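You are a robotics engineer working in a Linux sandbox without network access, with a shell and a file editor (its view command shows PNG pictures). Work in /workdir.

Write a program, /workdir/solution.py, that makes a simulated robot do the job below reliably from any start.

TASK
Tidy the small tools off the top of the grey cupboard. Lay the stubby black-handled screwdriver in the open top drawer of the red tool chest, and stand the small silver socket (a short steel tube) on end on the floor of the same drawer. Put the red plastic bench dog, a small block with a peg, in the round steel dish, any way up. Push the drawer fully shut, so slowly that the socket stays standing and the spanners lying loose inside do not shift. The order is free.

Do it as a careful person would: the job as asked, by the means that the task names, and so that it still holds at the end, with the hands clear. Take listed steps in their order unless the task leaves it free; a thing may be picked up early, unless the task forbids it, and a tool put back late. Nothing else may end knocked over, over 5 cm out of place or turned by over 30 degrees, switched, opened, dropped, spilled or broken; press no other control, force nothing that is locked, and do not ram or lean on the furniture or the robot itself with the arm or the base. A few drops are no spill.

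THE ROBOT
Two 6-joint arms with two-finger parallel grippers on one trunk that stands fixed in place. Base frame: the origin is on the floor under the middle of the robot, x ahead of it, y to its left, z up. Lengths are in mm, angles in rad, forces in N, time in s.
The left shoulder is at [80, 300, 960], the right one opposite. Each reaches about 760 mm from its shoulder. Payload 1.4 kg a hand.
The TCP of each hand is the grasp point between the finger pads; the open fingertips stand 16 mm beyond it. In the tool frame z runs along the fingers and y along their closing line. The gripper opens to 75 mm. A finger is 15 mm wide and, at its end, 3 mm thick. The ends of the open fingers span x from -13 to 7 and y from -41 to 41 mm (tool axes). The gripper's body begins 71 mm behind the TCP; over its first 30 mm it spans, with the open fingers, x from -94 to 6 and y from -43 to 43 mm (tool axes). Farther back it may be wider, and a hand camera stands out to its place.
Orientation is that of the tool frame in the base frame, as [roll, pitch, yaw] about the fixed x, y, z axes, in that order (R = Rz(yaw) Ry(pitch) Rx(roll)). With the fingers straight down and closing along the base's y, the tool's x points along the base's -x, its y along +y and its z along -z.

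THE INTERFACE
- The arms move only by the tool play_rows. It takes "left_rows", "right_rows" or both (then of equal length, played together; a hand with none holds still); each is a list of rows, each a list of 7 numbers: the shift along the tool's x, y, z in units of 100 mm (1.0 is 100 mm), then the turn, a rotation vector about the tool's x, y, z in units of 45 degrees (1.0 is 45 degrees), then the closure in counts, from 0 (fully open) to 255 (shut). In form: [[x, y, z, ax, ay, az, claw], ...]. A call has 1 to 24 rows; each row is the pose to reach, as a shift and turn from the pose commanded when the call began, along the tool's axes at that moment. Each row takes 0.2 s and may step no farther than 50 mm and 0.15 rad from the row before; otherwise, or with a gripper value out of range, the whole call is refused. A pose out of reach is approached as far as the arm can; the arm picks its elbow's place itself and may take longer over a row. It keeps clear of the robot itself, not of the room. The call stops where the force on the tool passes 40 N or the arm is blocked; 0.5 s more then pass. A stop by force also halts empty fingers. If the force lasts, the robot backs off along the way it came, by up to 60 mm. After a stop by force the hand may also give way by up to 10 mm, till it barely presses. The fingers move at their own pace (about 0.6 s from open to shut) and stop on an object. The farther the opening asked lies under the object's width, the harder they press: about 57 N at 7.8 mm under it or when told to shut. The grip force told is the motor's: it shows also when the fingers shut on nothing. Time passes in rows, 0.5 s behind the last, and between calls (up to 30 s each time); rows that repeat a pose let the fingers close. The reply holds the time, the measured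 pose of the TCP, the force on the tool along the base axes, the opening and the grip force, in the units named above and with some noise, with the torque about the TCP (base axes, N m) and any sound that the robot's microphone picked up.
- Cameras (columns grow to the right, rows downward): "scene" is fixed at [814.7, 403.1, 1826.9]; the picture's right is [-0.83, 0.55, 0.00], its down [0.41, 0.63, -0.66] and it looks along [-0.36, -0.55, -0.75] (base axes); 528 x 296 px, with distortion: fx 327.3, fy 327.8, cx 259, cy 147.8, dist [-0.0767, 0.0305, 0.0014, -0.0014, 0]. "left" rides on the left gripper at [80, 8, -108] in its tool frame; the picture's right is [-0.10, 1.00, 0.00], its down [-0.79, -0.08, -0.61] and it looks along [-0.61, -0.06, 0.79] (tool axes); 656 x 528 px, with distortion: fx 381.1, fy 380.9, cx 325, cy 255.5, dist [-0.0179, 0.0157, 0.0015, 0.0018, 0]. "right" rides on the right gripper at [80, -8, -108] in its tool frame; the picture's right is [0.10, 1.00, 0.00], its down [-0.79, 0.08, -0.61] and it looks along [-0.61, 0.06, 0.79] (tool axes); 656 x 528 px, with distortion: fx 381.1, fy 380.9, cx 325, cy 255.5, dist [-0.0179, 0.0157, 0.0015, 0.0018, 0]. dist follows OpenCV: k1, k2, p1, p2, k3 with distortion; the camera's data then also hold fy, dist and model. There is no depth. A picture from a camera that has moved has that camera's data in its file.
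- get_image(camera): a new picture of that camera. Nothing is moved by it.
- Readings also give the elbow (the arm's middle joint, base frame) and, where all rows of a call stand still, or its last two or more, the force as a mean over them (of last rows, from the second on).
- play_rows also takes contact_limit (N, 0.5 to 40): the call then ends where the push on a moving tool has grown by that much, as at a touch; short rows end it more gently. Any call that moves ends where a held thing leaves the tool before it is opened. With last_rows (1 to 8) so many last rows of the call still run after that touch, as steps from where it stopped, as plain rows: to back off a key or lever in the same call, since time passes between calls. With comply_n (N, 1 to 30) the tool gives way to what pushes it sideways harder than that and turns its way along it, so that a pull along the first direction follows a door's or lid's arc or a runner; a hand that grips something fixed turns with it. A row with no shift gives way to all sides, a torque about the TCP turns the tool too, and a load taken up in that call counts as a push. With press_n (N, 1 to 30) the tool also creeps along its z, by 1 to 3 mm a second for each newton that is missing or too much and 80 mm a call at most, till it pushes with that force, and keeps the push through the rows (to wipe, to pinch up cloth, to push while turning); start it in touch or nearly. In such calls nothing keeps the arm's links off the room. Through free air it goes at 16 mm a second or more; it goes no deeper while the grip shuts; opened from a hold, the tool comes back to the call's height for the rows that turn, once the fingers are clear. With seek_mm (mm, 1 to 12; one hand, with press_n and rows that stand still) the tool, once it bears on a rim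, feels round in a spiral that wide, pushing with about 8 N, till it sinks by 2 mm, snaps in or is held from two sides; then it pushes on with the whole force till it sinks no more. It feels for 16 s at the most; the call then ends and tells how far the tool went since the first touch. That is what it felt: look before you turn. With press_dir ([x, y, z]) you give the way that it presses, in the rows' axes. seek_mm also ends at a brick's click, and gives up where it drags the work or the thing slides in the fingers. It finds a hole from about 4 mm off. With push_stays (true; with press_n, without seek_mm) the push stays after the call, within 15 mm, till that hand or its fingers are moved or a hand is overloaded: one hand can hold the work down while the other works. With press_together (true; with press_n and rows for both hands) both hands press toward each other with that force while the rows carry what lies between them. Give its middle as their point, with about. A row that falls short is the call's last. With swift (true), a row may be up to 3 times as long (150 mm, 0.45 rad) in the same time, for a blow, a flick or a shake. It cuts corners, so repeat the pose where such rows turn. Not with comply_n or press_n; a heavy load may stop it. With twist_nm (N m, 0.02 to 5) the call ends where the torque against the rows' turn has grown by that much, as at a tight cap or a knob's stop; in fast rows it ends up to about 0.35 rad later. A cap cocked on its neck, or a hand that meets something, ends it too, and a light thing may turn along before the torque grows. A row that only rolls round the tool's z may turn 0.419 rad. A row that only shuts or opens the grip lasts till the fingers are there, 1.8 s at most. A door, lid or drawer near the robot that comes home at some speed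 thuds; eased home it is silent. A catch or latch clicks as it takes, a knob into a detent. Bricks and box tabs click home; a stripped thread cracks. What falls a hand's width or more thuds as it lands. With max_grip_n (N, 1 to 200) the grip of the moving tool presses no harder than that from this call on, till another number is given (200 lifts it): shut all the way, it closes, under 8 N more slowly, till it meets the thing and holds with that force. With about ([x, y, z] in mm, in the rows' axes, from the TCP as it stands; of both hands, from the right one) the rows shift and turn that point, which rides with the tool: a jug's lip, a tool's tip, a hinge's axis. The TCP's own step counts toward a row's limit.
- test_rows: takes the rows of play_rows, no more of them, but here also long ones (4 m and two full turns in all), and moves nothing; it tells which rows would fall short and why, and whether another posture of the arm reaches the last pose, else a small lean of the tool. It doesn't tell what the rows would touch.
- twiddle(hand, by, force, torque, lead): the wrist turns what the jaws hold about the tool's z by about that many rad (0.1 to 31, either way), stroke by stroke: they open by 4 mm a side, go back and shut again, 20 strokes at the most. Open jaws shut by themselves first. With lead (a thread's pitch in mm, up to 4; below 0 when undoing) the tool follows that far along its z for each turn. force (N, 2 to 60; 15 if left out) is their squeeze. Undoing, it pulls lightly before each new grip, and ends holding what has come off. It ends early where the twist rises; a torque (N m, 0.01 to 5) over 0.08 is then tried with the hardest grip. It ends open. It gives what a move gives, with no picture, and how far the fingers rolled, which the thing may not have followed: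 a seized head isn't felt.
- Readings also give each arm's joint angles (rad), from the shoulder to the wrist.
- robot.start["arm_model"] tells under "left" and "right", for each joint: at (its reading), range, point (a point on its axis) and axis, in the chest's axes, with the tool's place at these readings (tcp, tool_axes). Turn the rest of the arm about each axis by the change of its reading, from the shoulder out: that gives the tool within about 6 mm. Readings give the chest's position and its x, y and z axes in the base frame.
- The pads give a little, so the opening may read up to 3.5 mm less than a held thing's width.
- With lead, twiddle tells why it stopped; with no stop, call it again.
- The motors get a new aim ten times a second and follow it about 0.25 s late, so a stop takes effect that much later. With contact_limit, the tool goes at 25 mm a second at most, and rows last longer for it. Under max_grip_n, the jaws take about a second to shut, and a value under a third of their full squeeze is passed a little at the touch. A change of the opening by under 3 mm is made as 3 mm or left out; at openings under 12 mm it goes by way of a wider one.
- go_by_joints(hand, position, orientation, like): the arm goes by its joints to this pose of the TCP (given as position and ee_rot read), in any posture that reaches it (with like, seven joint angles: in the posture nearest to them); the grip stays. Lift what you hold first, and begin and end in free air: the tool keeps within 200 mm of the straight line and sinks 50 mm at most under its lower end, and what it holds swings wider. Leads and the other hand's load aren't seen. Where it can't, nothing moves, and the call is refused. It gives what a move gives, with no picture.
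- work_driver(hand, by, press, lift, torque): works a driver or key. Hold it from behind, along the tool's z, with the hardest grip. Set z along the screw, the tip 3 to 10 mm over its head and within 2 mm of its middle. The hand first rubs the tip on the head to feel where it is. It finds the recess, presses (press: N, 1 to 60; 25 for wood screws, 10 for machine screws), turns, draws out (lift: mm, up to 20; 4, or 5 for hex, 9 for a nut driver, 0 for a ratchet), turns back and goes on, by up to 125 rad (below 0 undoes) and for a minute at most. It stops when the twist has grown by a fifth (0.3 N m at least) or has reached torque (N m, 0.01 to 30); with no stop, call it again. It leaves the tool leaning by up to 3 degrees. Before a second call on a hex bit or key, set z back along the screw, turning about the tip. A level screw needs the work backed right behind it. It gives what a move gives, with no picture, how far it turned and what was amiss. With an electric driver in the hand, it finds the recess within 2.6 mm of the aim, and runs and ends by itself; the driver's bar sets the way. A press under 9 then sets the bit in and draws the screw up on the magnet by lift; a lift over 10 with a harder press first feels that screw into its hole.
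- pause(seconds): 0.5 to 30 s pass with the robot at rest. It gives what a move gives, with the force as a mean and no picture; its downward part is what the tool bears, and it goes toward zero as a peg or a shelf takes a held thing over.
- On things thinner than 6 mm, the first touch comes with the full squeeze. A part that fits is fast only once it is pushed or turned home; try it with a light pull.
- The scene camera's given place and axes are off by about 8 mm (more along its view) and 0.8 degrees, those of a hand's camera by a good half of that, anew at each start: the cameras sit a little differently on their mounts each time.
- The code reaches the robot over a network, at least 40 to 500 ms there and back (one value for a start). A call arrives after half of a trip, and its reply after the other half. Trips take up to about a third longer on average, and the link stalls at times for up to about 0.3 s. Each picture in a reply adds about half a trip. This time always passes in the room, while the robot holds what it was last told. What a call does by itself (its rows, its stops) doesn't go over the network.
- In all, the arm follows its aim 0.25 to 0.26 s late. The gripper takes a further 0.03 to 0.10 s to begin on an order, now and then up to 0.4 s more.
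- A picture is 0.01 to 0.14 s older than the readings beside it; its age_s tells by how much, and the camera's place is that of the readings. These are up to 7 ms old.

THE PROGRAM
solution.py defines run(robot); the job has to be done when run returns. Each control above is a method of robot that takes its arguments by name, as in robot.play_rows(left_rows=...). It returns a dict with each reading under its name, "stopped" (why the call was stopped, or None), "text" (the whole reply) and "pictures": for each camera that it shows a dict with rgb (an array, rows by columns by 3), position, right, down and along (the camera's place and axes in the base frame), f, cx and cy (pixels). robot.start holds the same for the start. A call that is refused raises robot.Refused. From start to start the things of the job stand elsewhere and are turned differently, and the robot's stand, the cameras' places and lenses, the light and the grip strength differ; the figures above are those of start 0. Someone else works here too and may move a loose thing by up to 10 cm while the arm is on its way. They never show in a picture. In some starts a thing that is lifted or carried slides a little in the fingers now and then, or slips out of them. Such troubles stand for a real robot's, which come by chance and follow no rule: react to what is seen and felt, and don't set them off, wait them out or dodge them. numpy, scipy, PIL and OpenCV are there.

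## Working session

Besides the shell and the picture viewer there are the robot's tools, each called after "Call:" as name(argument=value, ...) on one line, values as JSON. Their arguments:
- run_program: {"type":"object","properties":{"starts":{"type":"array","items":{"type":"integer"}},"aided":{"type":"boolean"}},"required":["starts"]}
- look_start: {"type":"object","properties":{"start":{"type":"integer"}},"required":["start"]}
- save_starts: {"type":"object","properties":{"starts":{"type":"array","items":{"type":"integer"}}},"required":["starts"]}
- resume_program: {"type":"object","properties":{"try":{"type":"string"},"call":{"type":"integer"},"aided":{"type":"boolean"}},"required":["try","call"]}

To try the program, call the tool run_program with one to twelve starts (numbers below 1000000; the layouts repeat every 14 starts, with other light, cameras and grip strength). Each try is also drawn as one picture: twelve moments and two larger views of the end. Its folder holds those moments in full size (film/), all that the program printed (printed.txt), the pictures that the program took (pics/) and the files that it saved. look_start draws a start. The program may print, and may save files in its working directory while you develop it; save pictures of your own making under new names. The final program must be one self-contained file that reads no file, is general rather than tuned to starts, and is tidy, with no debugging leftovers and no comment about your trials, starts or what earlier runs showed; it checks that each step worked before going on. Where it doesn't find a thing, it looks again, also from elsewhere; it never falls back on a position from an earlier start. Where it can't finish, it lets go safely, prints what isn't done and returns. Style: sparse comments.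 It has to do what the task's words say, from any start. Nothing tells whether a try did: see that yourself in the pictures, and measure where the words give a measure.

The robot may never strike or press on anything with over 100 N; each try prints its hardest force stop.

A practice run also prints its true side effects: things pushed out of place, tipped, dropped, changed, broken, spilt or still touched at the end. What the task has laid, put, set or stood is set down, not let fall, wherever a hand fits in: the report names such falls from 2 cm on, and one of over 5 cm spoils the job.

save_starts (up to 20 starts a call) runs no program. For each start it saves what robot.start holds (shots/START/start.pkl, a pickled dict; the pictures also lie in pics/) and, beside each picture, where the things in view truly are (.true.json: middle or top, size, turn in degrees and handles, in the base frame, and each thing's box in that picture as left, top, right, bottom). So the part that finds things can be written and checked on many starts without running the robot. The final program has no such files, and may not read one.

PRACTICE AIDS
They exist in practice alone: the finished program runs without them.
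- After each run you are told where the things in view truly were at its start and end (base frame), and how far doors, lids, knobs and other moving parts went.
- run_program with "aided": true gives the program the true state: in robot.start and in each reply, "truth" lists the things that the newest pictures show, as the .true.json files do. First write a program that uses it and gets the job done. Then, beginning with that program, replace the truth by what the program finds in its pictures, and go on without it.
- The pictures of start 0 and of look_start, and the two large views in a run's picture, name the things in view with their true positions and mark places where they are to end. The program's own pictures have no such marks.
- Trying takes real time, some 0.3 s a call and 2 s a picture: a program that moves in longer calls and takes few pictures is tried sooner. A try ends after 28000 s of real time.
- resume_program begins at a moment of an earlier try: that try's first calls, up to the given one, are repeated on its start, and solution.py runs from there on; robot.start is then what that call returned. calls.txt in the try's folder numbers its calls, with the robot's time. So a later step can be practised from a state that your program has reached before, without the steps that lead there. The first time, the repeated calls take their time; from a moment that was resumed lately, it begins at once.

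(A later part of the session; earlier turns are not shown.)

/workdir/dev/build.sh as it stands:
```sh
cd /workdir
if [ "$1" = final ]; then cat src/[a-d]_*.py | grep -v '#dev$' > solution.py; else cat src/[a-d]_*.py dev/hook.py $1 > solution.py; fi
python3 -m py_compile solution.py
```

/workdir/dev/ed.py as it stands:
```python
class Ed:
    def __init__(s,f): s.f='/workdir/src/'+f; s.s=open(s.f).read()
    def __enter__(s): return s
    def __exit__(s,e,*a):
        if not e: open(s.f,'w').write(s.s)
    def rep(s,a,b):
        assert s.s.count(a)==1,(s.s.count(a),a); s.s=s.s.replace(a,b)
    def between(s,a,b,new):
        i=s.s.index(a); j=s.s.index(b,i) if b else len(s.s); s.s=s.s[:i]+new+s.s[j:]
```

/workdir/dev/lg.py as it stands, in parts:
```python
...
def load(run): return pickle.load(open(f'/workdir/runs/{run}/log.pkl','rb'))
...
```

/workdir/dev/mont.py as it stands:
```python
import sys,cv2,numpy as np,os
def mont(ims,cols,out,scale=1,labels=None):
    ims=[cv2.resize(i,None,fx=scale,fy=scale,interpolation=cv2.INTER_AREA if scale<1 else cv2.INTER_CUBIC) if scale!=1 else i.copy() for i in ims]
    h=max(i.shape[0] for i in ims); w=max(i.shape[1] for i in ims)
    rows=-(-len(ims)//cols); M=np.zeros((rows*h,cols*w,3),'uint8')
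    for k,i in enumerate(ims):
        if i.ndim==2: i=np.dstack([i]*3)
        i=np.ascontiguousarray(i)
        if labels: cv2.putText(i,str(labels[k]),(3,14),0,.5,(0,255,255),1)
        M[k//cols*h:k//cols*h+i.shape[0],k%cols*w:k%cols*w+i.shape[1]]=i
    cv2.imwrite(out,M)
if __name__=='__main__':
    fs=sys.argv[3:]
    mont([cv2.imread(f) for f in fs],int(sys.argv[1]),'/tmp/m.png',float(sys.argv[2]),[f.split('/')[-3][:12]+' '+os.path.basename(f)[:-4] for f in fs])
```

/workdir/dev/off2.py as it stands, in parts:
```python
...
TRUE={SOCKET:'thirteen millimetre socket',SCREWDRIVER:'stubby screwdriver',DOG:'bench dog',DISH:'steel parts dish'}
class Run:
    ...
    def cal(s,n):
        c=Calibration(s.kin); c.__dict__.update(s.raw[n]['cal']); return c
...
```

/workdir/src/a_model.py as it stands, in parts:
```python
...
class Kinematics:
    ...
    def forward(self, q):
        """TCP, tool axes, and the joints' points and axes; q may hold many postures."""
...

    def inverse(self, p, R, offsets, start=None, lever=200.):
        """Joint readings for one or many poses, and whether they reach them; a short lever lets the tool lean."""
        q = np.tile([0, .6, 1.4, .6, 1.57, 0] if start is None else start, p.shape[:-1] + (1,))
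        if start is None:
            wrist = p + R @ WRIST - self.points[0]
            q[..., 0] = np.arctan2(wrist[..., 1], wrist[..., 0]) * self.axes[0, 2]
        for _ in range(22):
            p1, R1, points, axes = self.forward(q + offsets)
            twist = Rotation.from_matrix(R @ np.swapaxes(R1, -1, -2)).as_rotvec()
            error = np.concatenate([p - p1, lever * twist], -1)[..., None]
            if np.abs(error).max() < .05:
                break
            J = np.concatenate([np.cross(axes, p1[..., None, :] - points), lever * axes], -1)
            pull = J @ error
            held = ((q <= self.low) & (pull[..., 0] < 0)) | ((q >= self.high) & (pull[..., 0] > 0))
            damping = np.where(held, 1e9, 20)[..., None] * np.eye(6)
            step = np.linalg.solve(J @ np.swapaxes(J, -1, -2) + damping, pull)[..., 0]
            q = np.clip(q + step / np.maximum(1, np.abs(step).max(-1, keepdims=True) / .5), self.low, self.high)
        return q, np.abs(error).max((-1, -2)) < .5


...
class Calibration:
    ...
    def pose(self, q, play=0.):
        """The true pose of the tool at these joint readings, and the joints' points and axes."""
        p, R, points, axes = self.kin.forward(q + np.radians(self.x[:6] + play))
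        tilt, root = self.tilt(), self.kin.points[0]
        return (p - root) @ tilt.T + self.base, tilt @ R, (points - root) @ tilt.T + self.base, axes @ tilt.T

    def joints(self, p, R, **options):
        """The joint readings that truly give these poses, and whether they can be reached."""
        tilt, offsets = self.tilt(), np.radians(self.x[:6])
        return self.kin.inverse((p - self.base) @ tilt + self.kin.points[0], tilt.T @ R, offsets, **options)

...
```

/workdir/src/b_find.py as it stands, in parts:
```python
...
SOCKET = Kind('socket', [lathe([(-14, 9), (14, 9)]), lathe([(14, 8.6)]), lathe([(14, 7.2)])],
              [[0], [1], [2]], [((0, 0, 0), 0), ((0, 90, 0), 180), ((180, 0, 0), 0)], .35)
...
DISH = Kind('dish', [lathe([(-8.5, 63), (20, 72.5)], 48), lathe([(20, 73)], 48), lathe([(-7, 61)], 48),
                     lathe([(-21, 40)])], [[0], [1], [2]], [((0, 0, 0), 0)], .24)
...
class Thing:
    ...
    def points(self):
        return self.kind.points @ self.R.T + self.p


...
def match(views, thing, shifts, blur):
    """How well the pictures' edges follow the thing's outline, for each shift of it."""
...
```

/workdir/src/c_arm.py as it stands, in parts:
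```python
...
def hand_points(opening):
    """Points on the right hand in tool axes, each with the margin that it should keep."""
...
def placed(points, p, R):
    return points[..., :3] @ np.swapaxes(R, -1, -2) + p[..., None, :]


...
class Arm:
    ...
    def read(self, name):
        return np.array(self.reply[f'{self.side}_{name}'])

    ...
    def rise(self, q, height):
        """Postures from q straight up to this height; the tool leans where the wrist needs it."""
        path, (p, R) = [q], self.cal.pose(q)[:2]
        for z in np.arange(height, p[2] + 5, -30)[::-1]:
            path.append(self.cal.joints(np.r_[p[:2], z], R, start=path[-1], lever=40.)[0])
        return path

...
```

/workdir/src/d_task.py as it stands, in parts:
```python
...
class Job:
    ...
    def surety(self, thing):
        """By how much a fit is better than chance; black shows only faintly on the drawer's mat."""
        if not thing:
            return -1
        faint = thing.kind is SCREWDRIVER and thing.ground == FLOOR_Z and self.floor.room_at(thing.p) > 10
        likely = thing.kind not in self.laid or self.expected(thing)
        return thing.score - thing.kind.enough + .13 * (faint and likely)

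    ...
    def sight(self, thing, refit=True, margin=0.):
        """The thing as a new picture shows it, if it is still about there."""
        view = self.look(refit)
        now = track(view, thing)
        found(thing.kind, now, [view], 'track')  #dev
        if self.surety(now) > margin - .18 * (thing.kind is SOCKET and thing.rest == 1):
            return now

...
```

View /tmp/m.png

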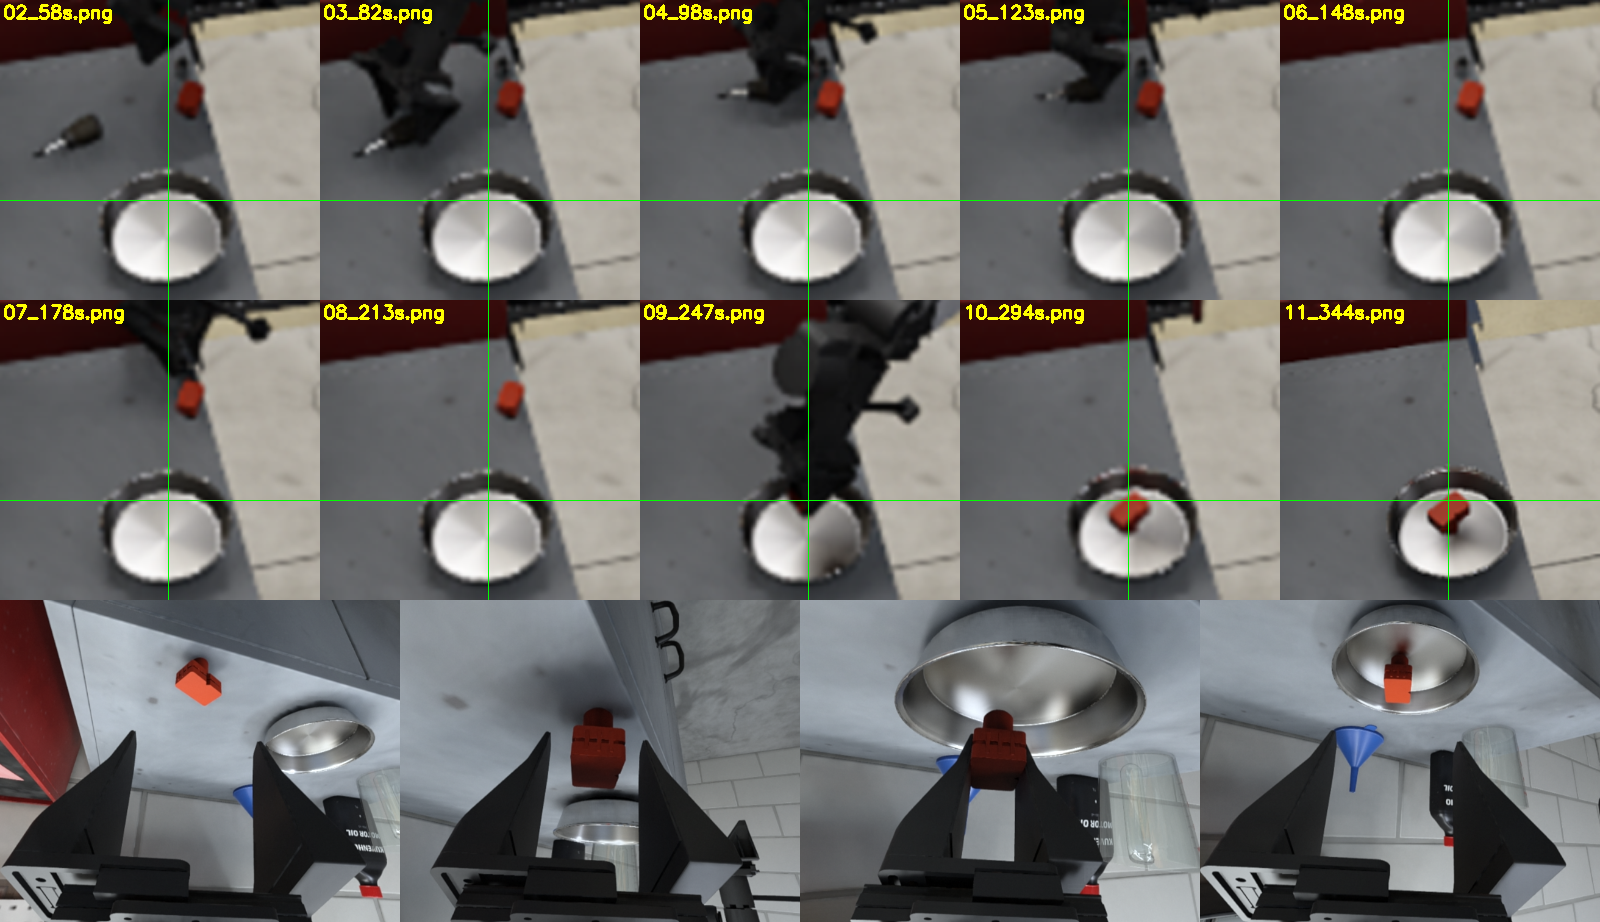

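```bash
cd /workdir && cat > dev/t28.py <<'E'
import re,sys,os
exec(open('/workdir/dev/off2.py').read())
for f in sorted(glob.glob('/workdir/runs/*/log.pkl')):
    name=f.split('/')[-2]
    if int(name[:3])<15: continue
    try: R=Run(name)
    except Exception: continue
    lines=open(f'/workdir/runs/{name}/notes.txt').read().split('\n')
    for i,l in enumerate(lines):
        m=re.match(r'\[(\d+) .*?\] track dish (-?[\d.]+) \[(.*?)\]',l)
        if not m: continue
        n=int(m[1]); p=np.array(m[3].split(),float); cal=R.cal(n); src='seen'
        if hasattr(R,'o') and TRUE[DISH] in R.T[n]: pt=np.array(R.T[n][TRUE[DISH]]['centre'])-R.o; src='true'; err=p-pt; p=pt
        else: p[2]=921; err=np.zeros(3)
        tree=cKDTree(Thing(DISH,p).points()); out=[]
        k=n+1
        while k in R.reply and R.reply[k]['tag']=='play_rows' and k<n+24:
            r=R.reply[k]; q=np.array(r['right_joint angles'])[Kinematics.JOINTS]; P,Rm=cal.pose(q)[:2]
            h=hand_points(r['right_opening']); d,j=tree.query(placed(h,P,Rm)); out.append((d.min(),k-n,h[d.argmin(),:3],P,Rm)); k+=1
        if not out: continue
        b=min(out,key=lambda o:o[0]); low=min(out,key=lambda o:o[3][2])
        later=[R.T[j][TRUE[DISH]] for j in R.T if j>k and TRUE[DISH] in R.T[j]]
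        mv=(np.array(later[-1]['centre'])-R.o-p)[:2] if later and src=='true' else None
        print(name,src,'gap %.1f'%b[0],'call',b[1],'of',len(out),b[2],'lean %.0f'%np.degrees(np.arccos(-low[4][2,2])),'tcp-dish',low[3]-p,'err',err,'moved',mv)
E
python3 dev/t28.py
```

```text
016_start11 true gap 52.0 call 1 of 1 [ 6.8 13.5 15.9] lean 52 tcp-dish [-80.6 -66.7  82. ] err [-3.7  8.6 10.7] moved [0. 0.]
016_start22 true gap 55.4 call 1 of 1 [  6.8 -13.5  15.9] lean 44 tcp-dish [-68.3 -53.5  90.9] err [ 1.9  5.3 -1.3] moved [0. 0.]
016_start7 true gap 31.2 call 6 of 8 [  7.1  40.  -38. ] lean 55 tcp-dish [ 2.3  9.1 29. ] err [2.6 4.2 1.8] moved [0. 0.]
017_start29 true gap 27.4 call 5 of 5 [  7.1  40.1 -38. ] lean 57 tcp-dish [-1.9  1.4 26.9] err [-4.8 -0.9  2.7] moved [0. 0.]
017_start30 true gap 28.2 call 3 of 6 [  7.1  33.  -43. ] lean 60 tcp-dish [-7.7 -0.3 29.7] err [-7.9 -1.7 -0.6] moved [0. 0.]
017_start31 true gap 27.3 call 5 of 5 [  7.1  40.  -38. ] lean 50 tcp-dish [-2.8  1.7 22.1] err [-2.5  0.5  0.2] moved [0. 0.]
017_start32 true gap 35.8 call 6 of 9 [  7.1  31.4 -38. ] lean 45 tcp-dish [-4.5  0.4 24.7] err [-3.5  0.7  2.4] moved [0. 0.]
017_start33 true gap 31.0 call 5 of 7 [  7.   35.7 -27.3] lean 45 tcp-dish [-9.1  2.9 29.1] err [-2.7 -1.4  3.6] moved [0. 0.]
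017_start37 true gap 65.2 call 1 of 1 [ 6.8 13.6 15.9] lean 39 tcp-dish [-67.2 -66.2  99.4] err [-6.7  3.6  7.7] moved [0. 0.]
017_start38 true gap 14.4 call 10 of 12 [  7.  -34.8 -48. ] lean 67 tcp-dish [-11.3  -2.3  33.6] err [-4.3  0.5 -1.4] moved [0. 0.]
017_start41 true gap 10.8 call 11 of 11 [  7.1 -33.1 -43. ] lean 63 tcp-dish [ -6.7 -11.4  15.9] err [-9.1 -4.3 -1.6] moved [0. 0.]
020_start100 seen gap 16.3 call 7 of 8 [  8.  48. -58.] lean 58 tcp-dish [-2.2 -0.6 24.5] err [0. 0. 0.] moved None
020_start101 seen gap 30.9 call 8 of 8 [  7.1  40.2 -38. ] lean 51 tcp-dish [ 0.4  5.6 25.6] err [0. 0. 0.] moved None
020_start102 seen gap 41.2 call 7 of 7 [  7.1  31.5 -38. ] lean 45 tcp-dish [-0.4  0.6 29.2] err [0. 0. 0.] moved None
020_start103 seen gap 27.6 call 6 of 8 [  7.  43. -48.] lean 51 tcp-dish [ 7.5  7.5 15.7] err [0. 0. 0.] moved None
020_start104 seen gap 53.3 call 1 of 1 [ 6.8 15.6 15.9] lean 47 tcp-dish [-75.7 -64.9  85.9] err [0. 0. 0.] moved None
020_start105 seen gap 31.0 call 8 of 10 [  8. -48. -58.] lean 39 tcp-dish [ 1.3  1.2 23.5] err [0. 0. 0.] moved None
020_start106 seen gap 29.9 call 8 of 9 [  8.  48. -58.] lean 52 tcp-dish [-0.2  0.3 20.2] err [0. 0. 0.] moved None
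020_start107 seen gap 21.8 call 11 of 12 [  8. -48. -58.] lean 59 tcp-dish [ 0.   0.3 25.1] err [0. 0. 0.] moved None
020_start108 seen gap 10.4 call 10 of 11 [  7.1 -29.3 -32.6] lean 58 tcp-dish [-19.7 -18.6  18. ] err [0. 0. 0.] moved None
020_start109 seen gap 23.9 call 7 of 7 [  7.  -34.5 -48. ] lean 67 tcp-dish [-3.2 -6.1 30.9] err [0. 0. 0.] moved None
023_start6 true gap 13.5 call 5 of 6 [  8.  48. -58.] lean 66 tcp-dish [ 15.5 -11.3  34. ] err [-4.4 -2.7  8.9] moved [-14.  -2.]
025_start112 true gap 39.4 call 4 of 11 [  7.  -27.2 -27.3] lean 35 tcp-dish [-6.9 -4.9 25.5] err [-6.2  2.2  4.2] moved [0. 0.]
025_start114 true gap 4.0 call 16 of 19 [  7.1  37.2 -32.6] lean 60 tcp-dish [ -1.3 -13.2  20. ] err [-3.1 -2.7 -1.1] moved [0. 0.]
025_start115 true gap 20.2 call 11 of 14 [  7.   41.5 -21.9] lean 52 tcp-dish [-4.   1.7 21.9] err [-5.3 -0.9  3.2] moved [0. 0.]
```

```bash
cd /workdir && cat > solution.py <<'E'
def run(robot):
    s = robot.start
    print(s['right_position'], s['right_ee_rot'], s['right_force'], s['right_opening'])
    r = robot.get_image(camera='right')
    for t in r.get('truth', []):
        if 'dish' in t['name'] or 'dog' in t['name']: print(t['name'], t['centre'], t.get('yaw'), t.get('tilt'))
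E
```

```text
(no output)
```

Call:
resume_program(try="024_start112", call=140, aided=true)

```text
start 112: the program ran to its end; ended at 250 s after 1 calls; force stops 0; side effects: dog is still touched; picture: runs/026_start112/film.png
truly, at the start (base frame, mm): thirteen millimetre socket middle [519.0, -277.0, 914.0], turned -14.0 degrees; top tool chest drawer inside top [459.0, -750.0, 852.0], turned -90.0 degrees; stubby screwdriver middle [676.0, -233.0, 916.0], turned 27.0 degrees; bench dog middle [522.0, -202.0, 920.0], turned -118.0 degrees; steel parts dish middle [587.0, -10.0, 921.0], turned 1.0 degrees; top tool chest drawer middle [369.0, -750.0, 872.0], slid to 250.0 (shut 0.0, open 375.0); ten millimetre spanner middle [317.0, -506.0, 855.0], turned -36.0 degrees; measuring jug middle [671.0, 240.0, 972.0], turned -120.0 degrees; twelve millimetre spanner middle [409.0, -700.0, 856.0], turned -179.0 degrees; fourteen millimetre spanner middle [409.0, -785.0, 856.0], turned -180.0 degrees; seventeen millimetre spanner middle [409.0, -870.0, 857.0], turned 178.0 degrees; left cupboard door middle [507.0, 195.0, 470.0], turned to 0.0 degrees (shut 0.0, open 105.0)
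truly, at the end (base frame, mm): thirteen millimetre socket middle [316.0, -639.0, 866.0], turned 7.0 degrees; top tool chest drawer inside top [459.0, -750.0, 852.0], turned -90.0 degrees; stubby screwdriver middle [416.0, -614.0, 869.0], turned -48.0 degrees; bench dog middle [585.0, -18.0, 945.0], turned -159.0 degrees; steel parts dish middle [587.0, -10.0, 921.0], turned 1.0 degrees; top tool chest drawer middle [369.0, -750.0, 872.0], slid to 250.0 (shut 0.0, open 375.0); measuring jug middle [671.0, 240.0, 972.0], turned -120.0 degrees; funnel middle [853.0, 50.0, 962.0], turned 180.0 degrees; bottom left parts cabinet drawer middle [863.0, 6.0, 1229.0], slid to 0.0 (shut 0.0, open 125.0); bottom second parts cabinet drawer middle [863.0, -91.0, 1229.0], slid to 0.0 (shut 0.0, open 125.0); motor oil bottle middle [828.0, 300.0, 1011.0], turned -90.0 degrees; bottom third parts cabinet drawer middle [863.0, -188.0, 1229.0], slid to 0.0 (shut 0.0, open 125.0); left cupboard door middle [507.0, 195.0, 470.0], turned to 0.0 degrees (shut 0.0, open 105.0); third left parts cabinet drawer middle [863.0, 6.0, 1302.0], slid to 0.0 (shut 0.0, open 125.0)
truly, parts that move: top tool chest drawer slides from 0 (shut) to 375 (open) mm: 250 at the start, 250 to 250 on the way, 250 at the end; left cupboard door turns from 0 (shut) to 105 (open) degrees: 0 at the start, 0 to 0 on the way, 0 at the end; bottom right parts cabinet drawer slides from 0 (shut) to 125 (open) mm: 0 at the start, 0 to 0 on the way, 0 at the end; bottom third parts cabinet drawer slides from 0 (shut) to 125 (open) mm: 0 at the start, 0 to 0 on the way, 0 at the end; bottom second parts cabinet drawer slides from 0 (shut) to 125 (open) mm: 0 at the start, 0 to 0 on the way, 0 at the end; third right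 parts cabinet drawer slides from 0 (shut) to 125 (open) mm: 0 at the start, 0 to 0 on the way, 0 at the end; third third parts cabinet drawer slides from 0 (shut) to 125 (open) mm: 0 at the start, 0 to 0 on the way, 0 at the end; third second parts cabinet drawer slides from 0 (shut) to 125 (open) mm: 0 at the start, 0 to 0 on the way, 0 at the end
[583.4, -15.8, 958.3] [3.086, 0.653, -2.805] [-5.3, -3.7, -1.1] 27.2
bench dog [585.0, -18.0, 945.0] -159.0 12
steel parts dish [587.0, -10.0, 921.0] 1.0 0
```

Call:
resume_program(try="024_start112", call=143, aided=true)

```text
start 112: the program ran to its end; ended at 253 s after 1 calls; force stops 0; side effects: dog is still touched; picture: runs/027_start112/film.png
truly, at the start (base frame, mm): thirteen millimetre socket middle [519.0, -277.0, 914.0], turned -14.0 degrees; top tool chest drawer inside top [459.0, -750.0, 852.0], turned -90.0 degrees; stubby screwdriver middle [676.0, -233.0, 916.0], turned 27.0 degrees; bench dog middle [522.0, -202.0, 920.0], turned -118.0 degrees; steel parts dish middle [587.0, -10.0, 921.0], turned 1.0 degrees; top tool chest drawer middle [369.0, -750.0, 872.0], slid to 250.0 (shut 0.0, open 375.0); ten millimetre spanner middle [317.0, -506.0, 855.0], turned -36.0 degrees; measuring jug middle [671.0, 240.0, 972.0], turned -120.0 degrees; twelve millimetre spanner middle [409.0, -700.0, 856.0], turned -179.0 degrees; fourteen millimetre spanner middle [409.0, -785.0, 856.0], turned -180.0 degrees; seventeen millimetre spanner middle [409.0, -870.0, 857.0], turned 178.0 degrees; left cupboard door middle [507.0, 195.0, 470.0], turned to 0.0 degrees (shut 0.0, open 105.0)
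truly, at the end (base frame, mm): thirteen millimetre socket middle [316.0, -639.0, 866.0], turned 7.0 degrees; top tool chest drawer inside top [459.0, -750.0, 852.0], turned -90.0 degrees; stubby screwdriver middle [416.0, -614.0, 869.0], turned -48.0 degrees; bench dog middle [585.0, -18.0, 936.0], turned -159.0 degrees; steel parts dish middle [587.0, -10.0, 921.0], turned 1.0 degrees; top tool chest drawer middle [369.0, -750.0, 872.0], slid to 250.0 (shut 0.0, open 375.0); ten millimetre spanner middle [317.0, -506.0, 855.0], turned -36.0 degrees; measuring jug middle [671.0, 240.0, 972.0], turned -120.0 degrees; funnel middle [853.0, 50.0, 962.0], turned 180.0 degrees; bottom left parts cabinet drawer middle [863.0, 6.0, 1229.0], slid to 0.0 (shut 0.0, open 125.0); motor oil bottle middle [828.0, 300.0, 1011.0], turned -90.0 degrees; bottom second parts cabinet drawer middle [863.0, -91.0, 1229.0], slid to 0.0 (shut 0.0, open 125.0); bottom third parts cabinet drawer middle [863.0, -188.0, 1229.0], slid to 0.0 (shut 0.0, open 125.0); left cupboard door middle [507.0, 195.0, 470.0], turned to 0.0 degrees (shut 0.0, open 105.0)
truly, parts that move: top tool chest drawer slides from 0 (shut) to 375 (open) mm: 250 at the start, 250 to 250 on the way, 250 at the end; left cupboard door turns from 0 (shut) to 105 (open) degrees: 0 at the start, 0 to 0 on the way, 0 at the end; bottom left parts cabinet drawer slides from 0 (shut) to 125 (open) mm: 0 at the start, 0 to 0 on the way, 0 at the end; bottom second parts cabinet drawer slides from 0 (shut) to 125 (open) mm: 0 at the start, 0 to 0 on the way, 0 at the end; bottom third parts cabinet drawer slides from 0 (shut) to 125 (open) mm: 0 at the start, 0 to 0 on the way, 0 at the end; third left parts cabinet drawer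 slides from 0 (shut) to 125 (open) mm: 0 at the start, 0 to 0 on the way, 0 at the end
[583.5, -15.7, 949.3] [3.087, 0.647, -2.803] [4.5, 1.7, 3.5] 27.2
bench dog [585.0, -18.0, 936.0] -159.0 12
steel parts dish [587.0, -10.0, 921.0] 1.0 0
```

```bash
cd /workdir && sh dev/build.sh final && md5sum solution.py
```

```text
421f6f81cb227fae3397bfed8840679f  solution.py
```

```bash
cd /workdir && awk 'NR>1{d=$2-p} {p=$2} ($1>=105&&$1<=120)||($1>=138&&$1<=150){printf "%s:%.1f%s ", $1,d,($4=="get_image"?"(img)":"")}' runs/024_start112/calls.txt; cat > solution.py <<'E'
def run(robot):
    s = robot.start
    print(s['right_position'], s['right_ee_rot'], s['right_force'], s['right_opening'], s['stopped'])
    r = robot.get_image(camera='right')
    for t in r.get('truth', []):
        if 'dish' in t['name'] or 'dog' in t['name']: print(t['name'], t['centre'], t.get('yaw'), t.get('tilt'))
E
```

```text
105:0.0(img) 106:1.3 107:1.2 108:1.1 109:1.2 110:1.1 111:1.2 112:1.2 113:1.1 114:1.4 115:1.5 116:1.8 117:1.9 118:1.6 119:2.6 120:0.1(img) 138:0.1(img) 139:1.3 140:1.8 141:1.1 142:1.2 143:1.1 144:1.4 145:2.0 146:1.8 147:2.1 148:2.6 149:2.8 150:0.0(img) 
```

Call:
resume_program(try="024_start112", call=145, aided=true)

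```text
start 112: the program ran to its end; ended at 257 s after 1 calls; force stops 0; side effects: none; picture: runs/028_start112/film.png
truly, at the start (base frame, mm): thirteen millimetre socket middle [519.0, -277.0, 914.0], turned -14.0 degrees; top tool chest drawer inside top [459.0, -750.0, 852.0], turned -90.0 degrees; stubby screwdriver middle [676.0, -233.0, 916.0], turned 27.0 degrees; bench dog middle [522.0, -202.0, 920.0], turned -118.0 degrees; steel parts dish middle [587.0, -10.0, 921.0], turned 1.0 degrees; top tool chest drawer middle [369.0, -750.0, 872.0], slid to 250.0 (shut 0.0, open 375.0); ten millimetre spanner middle [317.0, -506.0, 855.0], turned -36.0 degrees; measuring jug middle [671.0, 240.0, 972.0], turned -120.0 degrees; twelve millimetre spanner middle [409.0, -700.0, 856.0], turned -179.0 degrees; fourteen millimetre spanner middle [409.0, -785.0, 856.0], turned -180.0 degrees; seventeen millimetre spanner middle [409.0, -870.0, 857.0], turned 178.0 degrees; left cupboard door middle [507.0, 195.0, 470.0], turned to 0.0 degrees (shut 0.0, open 105.0)
truly, at the end (base frame, mm): thirteen millimetre socket middle [316.0, -639.0, 866.0], turned 7.0 degrees; top tool chest drawer inside top [459.0, -750.0, 852.0], turned -90.0 degrees; stubby screwdriver middle [416.0, -614.0, 869.0], turned -48.0 degrees; bench dog middle [589.0, -17.0, 935.0], turned -159.0 degrees; steel parts dish middle [587.0, -10.0, 921.0], turned 1.0 degrees; top tool chest drawer middle [369.0, -750.0, 872.0], slid to 250.0 (shut 0.0, open 375.0); ten millimetre spanner middle [317.0, -506.0, 855.0], turned -36.0 degrees; measuring jug middle [671.0, 240.0, 972.0], turned -120.0 degrees; funnel middle [853.0, 50.0, 962.0], turned 180.0 degrees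; bottom left parts cabinet drawer middle [863.0, 6.0, 1229.0], slid to 0.0 (shut 0.0, open 125.0); bottom second parts cabinet drawer middle [863.0, -91.0, 1229.0], slid to 0.0 (shut 0.0, open 125.0); motor oil bottle middle [828.0, 300.0, 1011.0], turned -90.0 degrees; bottom third parts cabinet drawer middle [863.0, -188.0, 1229.0], slid to 0.0 (shut 0.0, open 125.0); left cupboard door middle [507.0, 195.0, 470.0], turned to 0.0 degrees (shut 0.0, open 105.0)
truly, parts that move: top tool chest drawer slides from 0 (shut) to 375 (open) mm: 250 at the start, 250 to 250 on the way, 250 at the end; left cupboard door turns from 0 (shut) to 105 (open) degrees: 0 at the start, 0 to 0 on the way, 0 at the end; bottom left parts cabinet drawer slides from 0 (shut) to 125 (open) mm: 0 at the start, 0 to 0 on the way, 0 at the end; bottom second parts cabinet drawer slides from 0 (shut) to 125 (open) mm: 0 at the start, 0 to 0 on the way, 0 at the end; bottom third parts cabinet drawer slides from 0 (shut) to 125 (open) mm: 0 at the start, 0 to 0 on the way, 0 at the end; third left parts cabinet drawer slides from 0 (shut) to 125 (open) mm: 0 at the start, 0 to 0 on the way, 0 at the end
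[583.6, -16.7, 953.9] [3.086, 0.649, -2.804] [3.1, 0.9, 1.6] 43.2 None
bench dog [589.0, -17.0, 935.0] -159.0 0
steel parts dish [587.0, -10.0, 921.0] 1.0 0
```

```bash
cd /workdir && sh dev/build.sh final && md5sum solution.py
```

```text
421f6f81cb227fae3397bfed8840679f  solution.py
```

```bash
cd /workdir && cat > solution.py <<'E'
def run(robot):
    s = robot.start
    print(s['right_position'], s['right_ee_rot'], s['right_force'], s['right_opening'], s['stopped'], s['right_joint angles'])
    r = robot.get_image(camera='right')
    for t in r.get('truth', []):
        if 'dish' in t['name'] or 'dog' in t['name']: print(t['name'], t['centre'], t.get('yaw'), t.get('tilt'))
E
cp solution.py dev/probe.py
```

```text
(no output)
```

Call:
resume_program(try="024_start112", call=148, aided=true)

```text
start 112: the program ran to its end; ended at 263 s after 1 calls; force stops 0; side effects: dish is still touched; picture: runs/029_start112/film.png
truly, at the start (base frame, mm): thirteen millimetre socket middle [519.0, -277.0, 914.0], turned -14.0 degrees; top tool chest drawer inside top [459.0, -750.0, 852.0], turned -90.0 degrees; stubby screwdriver middle [676.0, -233.0, 916.0], turned 27.0 degrees; bench dog middle [522.0, -202.0, 920.0], turned -118.0 degrees; steel parts dish middle [587.0, -10.0, 921.0], turned 1.0 degrees; top tool chest drawer middle [369.0, -750.0, 872.0], slid to 250.0 (shut 0.0, open 375.0); ten millimetre spanner middle [317.0, -506.0, 855.0], turned -36.0 degrees; measuring jug middle [671.0, 240.0, 972.0], turned -120.0 degrees; twelve millimetre spanner middle [409.0, -700.0, 856.0], turned -179.0 degrees; fourteen millimetre spanner middle [409.0, -785.0, 856.0], turned -180.0 degrees; seventeen millimetre spanner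 middle [409.0, -870.0, 857.0], turned 178.0 degrees; left cupboard door middle [507.0, 195.0, 470.0], turned to 0.0 degrees (shut 0.0, open 105.0)
truly, at the end (base frame, mm): thirteen millimetre socket middle [316.0, -639.0, 866.0], turned 7.0 degrees; top tool chest drawer inside top [459.0, -750.0, 852.0], turned -90.0 degrees; stubby screwdriver middle [416.0, -614.0, 869.0], turned -48.0 degrees; bench dog middle [582.0, -18.0, 935.0], turned -147.0 degrees; steel parts dish middle [579.0, -12.0, 921.0], turned 14.0 degrees; top tool chest drawer middle [369.0, -750.0, 872.0], slid to 250.0 (shut 0.0, open 375.0); ten millimetre spanner middle [317.0, -506.0, 855.0], turned -36.0 degrees; measuring jug middle [671.0, 240.0, 972.0], turned -120.0 degrees; funnel middle [853.0, 50.0, 962.0], turned 180.0 degrees; bottom left parts cabinet drawer middle [863.0, 6.0, 1229.0], slid to 0.0 (shut 0.0, open 125.0); bottom second parts cabinet drawer middle [863.0, -91.0, 1229.0], slid to 0.0 (shut 0.0, open 125.0); motor oil bottle middle [828.0, 300.0, 1011.0], turned -90.0 degrees; left cupboard door middle [507.0, 195.0, 470.0], turned to 0.0 degrees (shut 0.0, open 105.0)
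truly, parts that move: top tool chest drawer slides from 0 (shut) to 375 (open) mm: 250 at the start, 250 to 250 on the way, 250 at the end; left cupboard door turns from 0 (shut) to 105 (open) degrees: 0 at the start, 0 to 0 on the way, 0 at the end; bottom left parts cabinet drawer slides from 0 (shut) to 125 (open) mm: 0 at the start, 0 to 0 on the way, 0 at the end; bottom second parts cabinet drawer slides from 0 (shut) to 125 (open) mm: 0 at the start, 0 to 0 on the way, 0 at the end; bottom third parts cabinet drawer slides from 0 (shut) to 125 (open) mm: 0 at the start, 0 to 0 on the way, 0 at the end
[545.9, -33.3, 942.3] [3.115, 0.466, -2.782] [0.1, -0.5, 0.1] 75.2 None [0.503, 1.03, 0.0, 0.456, 1.19, 1.609, 0.129]
bench dog [582.0, -18.0, 935.0] -147.0 0
steel parts dish [579.0, -12.0, 921.0] 14.0 0
```

```bash
cd /workdir && sh dev/build.sh final && md5sum solution.py; python3 - <<'E'
import json
for n in ('163','176'):
    d=json.load(open(f'/workdir/runs/024_start112/pics/{n}_right.json')); print(n,d['position'],d['along'])
E
```

```text
421f6f81cb227fae3397bfed8840679f  solution.py
163 [462.9, -80.2, 1012.1] [0.8685, 0.4247, -0.2557]
176 [399.8, -125.5, 1093.0] [0.8233, 0.5034, -0.2625]
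```

```bash
cd /workdir && cat > dev/t29.py <<'E'
exec(open('/workdir/dev/off2.py').read())
np.set_printoptions(precision=3)
R=Run('025_start112'); cal=R.cal(100); kin=R.kin
Rm=Rotation.from_euler('xyz',[3.086,0.649,-2.804]).as_matrix()
low=kin.low.copy(); kin.low[2]=.3
q,ok=kin.inverse(np.array([583.6,-16.7,953.9]),Rm,0); kin.low=low; print('q at 145',q,ok)
class A: pass
a=A(); a.cal=cal
def worst(q0,show=False):
    p,Rr=cal.pose(q0)[:2]
    q1=cal.joints(p-22*Rr[:,2],Rr,start=q0,lever=100.)[0]
    p1=cal.pose(q1)[0]; path=Arm.rise(a,q1,p[2]+70)
    P=cal.pose(np.array(path))[0]
    if show: print(P-p,np.array(path)[:,2])
    return np.linalg.norm(P[-1]-np.r_[p1[:2],p[2]+70])
worst(q,True)
rng=np.random.default_rng(0); e=np.array([worst(q+rng.normal(0,.01,6)) for _ in range(200)])
print('miss of the rise, percentiles',np.percentile(e,[50,75,90,99,100]))
# many postures near the elbow's limit
e=[]
for _ in range(400):
    q0=np.array([rng.uniform(-.3,.7),0,rng.uniform(.44,.8),0,1.57+rng.normal(0,.2),rng.normal(0,.5)]); q0[1]=rng.uniform(.9,1.3); q0[3]=np.pi-np.radians(rng.uniform(15,70))-q0[1]-q0[2]
    if 900<cal.pose(q0)[0][2]<980: e.append(worst(q0))
print(len(e),np.percentile(e,[50,75,90,95,99,100]))
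E
python3 dev/t29.py
```

```text
q at 145 [0.498 0.997 0.54  0.955 1.612 0.128] True
[[-11.911  -4.751  17.879]
 [-18.373  -8.482  20.706]
 [-43.748 -23.112 -17.198]] [0.623 0.46  0.46 ]
miss of the rise, percentiles [  0.509  96.409  98.595 102.535 104.204]
155 [ 0.713  3.624 18.841 27.273 36.908 93.287]
```

```bash
cd /workdir && python3 - <<'E'
import sys; sys.path.insert(0,'dev')
from ed import Ed
with Ed('a_model.py') as e:
    e.rep("""            pull = J @ error
            held = ((q <= self.low) & (pull[..., 0] < 0)) | ((q >= self.high) & (pull[..., 0] > 0))
            damping = np.where(held, 1e9, 20)[..., None] * np.eye(6)
            step = np.linalg.solve(J @ np.swapaxes(J, -1, -2) + damping, pull)[..., 0]
            q = np.clip(q + step / np.maximum(1, np.abs(step).max(-1, keepdims=True) / .5), self.low, self.high)
""","""            H, pull, step = J @ np.swapaxes(J, -1, -2), J @ error, np.zeros(q.shape)
            held = np.zeros(q.shape, bool)
            for _ in range(3):  # a joint that would pass its limit stops there, and the others make up for it
                bounded = np.clip(q + step, self.low, self.high)
                held |= bounded != q + step
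                weight = np.where(held, 1e9, 20)[..., None]
                step = np.linalg.solve(H + weight * np.eye(6), pull + weight * (held * (bounded - q))[..., None])[..., 0]
                step /= np.maximum(1, np.abs(step).max(-1, keepdims=True) / .5)
            q = np.clip(q + step, self.low, self.high)
""")
E
python3 dev/t29.py; cat dev/t26.py | head -30
```

```text
q at 145 [0.498 0.997 0.54  0.955 1.612 0.128] True
[[-11.911  -4.751  17.879]
 [-11.992  -4.799  39.947]
 [-12.283  -4.97   69.727]] [0.623 0.46  0.46 ]
miss of the rise, percentiles [0.507 0.519 0.532 0.556 0.558]
155 [ 0.267  0.518  2.962 25.261 37.741 40.538]
import sys,time,glob,pickle,json
sys.path.insert(0,'/workdir/dev'); import cam as _cam
exec(open('/workdir/solution.py').read())
def note(*a): pass
L=_cam.load('006_start15')
class Rb: start=L[0]
class Fl:
    points=np.zeros((0,3))
    def room_at(s,p): return np.minimum(np.minimum(p[...,0]-258,-450-p[...,1]),p[...,1]+686).clip(0)
def layout(k):
    T={}
    for f in glob.glob(f'/workdir/shots/{k}/pics/*.true.json'):
        d=json.load(open(f))
        for t in (d if isinstance(d,list) else d.get('things',d)): T[t['name']]=t
    h=T['top tool chest drawer']['handles'][0]; o=np.array([h[0]-206,h[1]+750,0.])
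    job=Job(Rb); job.cal.x[14]=250; job.cal.x[11:13]=-o[:2]; job.floor=Fl()
    for kind in (DISH,SOCKET,DOG,SCREWDRIVER):
        t=T.get(TRUE[kind.name])
        if not t: continue
        p=np.array(t['centre'])-o
        if kind is SCREWDRIVER: p=p-25.5*yaw_turn(t['yaw'])[:,0]
        job.known[kind]=resting(kind,np.r_[p[:2],900],t['yaw'],0)
    return job
if __name__=='__main__':
  for k in range(int(sys.argv[1]),14,2):
    job=layout(k); s=f'{k}:'
    def best(kind):
        g=job.grasps(job.known[kind],False)
        return f' {kind.name[:3]} '+(f'c{g[0].cost:.1f} w{g[0].width:.0f} lean{np.degrees(np.arccos(-g[0].R[2,2])):.0f}' if g else 'none')
    s+=best(SCREWDRIVER); so=job.known.pop(SOCKET,None); s+=' (free'+best(SCREWDRIVER)+')'; del job.known[SCREWDRIVER]
```

```bash
cd /workdir && cat > dev/t30.py <<'E'
exec(open('/workdir/dev/off2.py').read())
from scipy.optimize import least_squares
np.set_printoptions(precision=3)
R=Run('025_start112'); cal=R.cal(100); kin=R.kin
old={}; exec(open('/workdir/runs/024_start112/solution.py').read(),old); okin=old['Kinematics'](R.L[0],'right')
print(kin.low,kin.high)
rng=np.random.default_rng(0)
def res(q,p,Rr,lever):
    p1,R1=kin.forward(q)[:2]; return np.r_[p-p1,lever*Rotation.from_matrix(Rr@R1.T).as_rotvec()]
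rows=[]
while len(rows)<300:
    q0=np.array([rng.uniform(-1,.7),rng.uniform(.2,1.3),rng.uniform(.44,2),0,1.57+rng.normal(0,.3),rng.normal(0,.8)])
    if len(rows)%2: q0[2]=rng.uniform(.42,.7); q0[1]=rng.uniform(.8,1.3)
    q0[3]=np.pi-np.radians(rng.uniform(0,70))-q0[1]-q0[2]
    p,Rr=kin.forward(q0)[:2]
    if not 860<p[2]<1050 or (q0>kin.high).any() or (q0<kin.low-.05).any(): continue
    t=p+[0,0,30] if rng.random()<.6 else p+rng.normal(0,12,3); lever=rng.choice([40,100,200.])
    s=least_squares(res,q0.clip(kin.low+1e-6,kin.high-1e-6),bounds=(kin.low,kin.high),args=(t,Rr,lever))
    a,b=(k.inverse(t,Rr,0,start=q0,lever=lever)[0] for k in (okin,kin))
    P=lambda q: kin.forward(q)[0]
    rows.append((np.linalg.norm(P(a)-P(s.x)),np.linalg.norm(P(b)-P(s.x)),np.linalg.norm(P(s.x)-t),(P(b)-t)[2]))
rows=np.array(rows); print('off the bounded optimum: old, new; optimum off target'); print(np.percentile(rows,[0,50,90,95,99,100],axis=0))
q=np.c_[rng.uniform(-1,.7,3000),rng.uniform(0,1.4,3000),rng.uniform(.47,2.2,3000),np.zeros(3000),1.57+rng.normal(0,.4,3000),rng.normal(0,1,3000)]
q[:,3]=np.pi-np.radians(rng.uniform(0,85,3000))-q[:,1]-q[:,2]; q=q[((q>kin.low)&(q<kin.high)).all(1)]
p,Rr=kin.forward(q)[:2]; k=(p[:,2]>850)&(p[:,2]<1150)
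for kk in (okin,kin):
    t=time.time(); g=kk.inverse(p[k],Rr[k],0)[1]; print(k.sum(),g.mean(),time.time()-t)
E
OMP_NUM_THREADS=1 python3 dev/t30.py
```

```text
[-2.553 -1.506  0.46  -1.506  0.065 -2.029] [2.989 2.029 3.024 1.506 3.077 2.029]
off the bounded optimum: old, new; optimum off target
[[ 0.     0.     0.    -6.106]
 [ 0.011  0.003  0.    -0.012]
 [19.919  0.046  2.771 -0.   ]
 [25.022  9.022  4.128  0.001]
 [34.89  30.603  6.457  1.203]
 [47.441 51.296  8.355  8.143]]
1260 1.0 0.03165745735168457
1260 1.0 0.0398557186126709
```

```bash
cd /workdir && python3 - <<'E'
import sys; sys.path.insert(0,'dev')
from ed import Ed
s=open('src/a_model.py').read()
a=s.index("            H, pull, step = J @"); b=s.index("        return q, np.abs(error)")
s=s[:a]+"""            q = q + self.bounded_step(J @ np.swapaxes(J, -1, -2), J @ error, q[..., None])
"""+s[b:]
s=s.replace("""    def inverse(self, p, R""","""    def bounded_step(self, H, pull, q):
        \"\"\"A least-squares step in which a joint stops at its limit and the others make up for it.\"\"\"
        low, high, step = self.low[:, None] - q, self.high[:, None] - q, np.zeros(q.shape)
        for _ in range(5):
            wanted = step + (pull - H @ step) / 1e7
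            held = (wanted < low) | (wanted > high)
            weight = np.where(held, 1e13, 20)
            step = np.linalg.solve(H + weight * np.eye(6), pull + weight * held * wanted.clip(low, high))
        return (step / np.maximum(1, np.abs(step).max(-2, keepdims=True) / .5)).clip(low, high)[..., 0]

    def inverse(self, p, R""")
open('src/a_model.py','w').write(s)
E
OMP_NUM_THREADS=1 python3 dev/t30.py; python3 dev/t29.py
```

```text
[-2.553 -1.506  0.46  -1.506  0.065 -2.029] [2.989 2.029 3.024 1.506 3.077 2.029]
off the bounded optimum: old, new; optimum off target
[[ 0.     0.     0.    -5.923]
 [ 0.011  0.001  0.    -0.014]
 [19.919  0.018  2.771 -0.001]
 [25.022  0.033  4.128 -0.   ]
 [34.89   0.051  6.457  0.003]
 [47.441  0.063  8.355  0.029]]
1260 1.0 0.031922340393066406
1260 1.0 0.0520319938659668
q at 145 [0.498 0.997 0.54  0.955 1.612 0.128] True
[[-11.911  -4.751  17.879]
 [-11.992  -4.799  39.947]
 [-12.283  -4.97   69.727]] [0.623 0.46  0.46 ]
miss of the rise, percentiles [0.507 0.519 0.532 0.556 0.558]
155 [0.267 0.518 0.713 0.764 0.823 0.856]
```

```bash
cd /workdir && python3 - <<'E'
import sys; sys.path.insert(0,'dev')
from ed import Ed
with Ed('d_task.py') as e:
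    e.rep("""        if self.surety(now) > margin - .18 * (thing.kind is SOCKET and thing.rest == 1):
""","""        if self.surety(now) > margin - .15 * (thing.kind is SOCKET):  # steel can be as grey as the top
""")
E
sh dev/build.sh && echo built
```

```text
built
```

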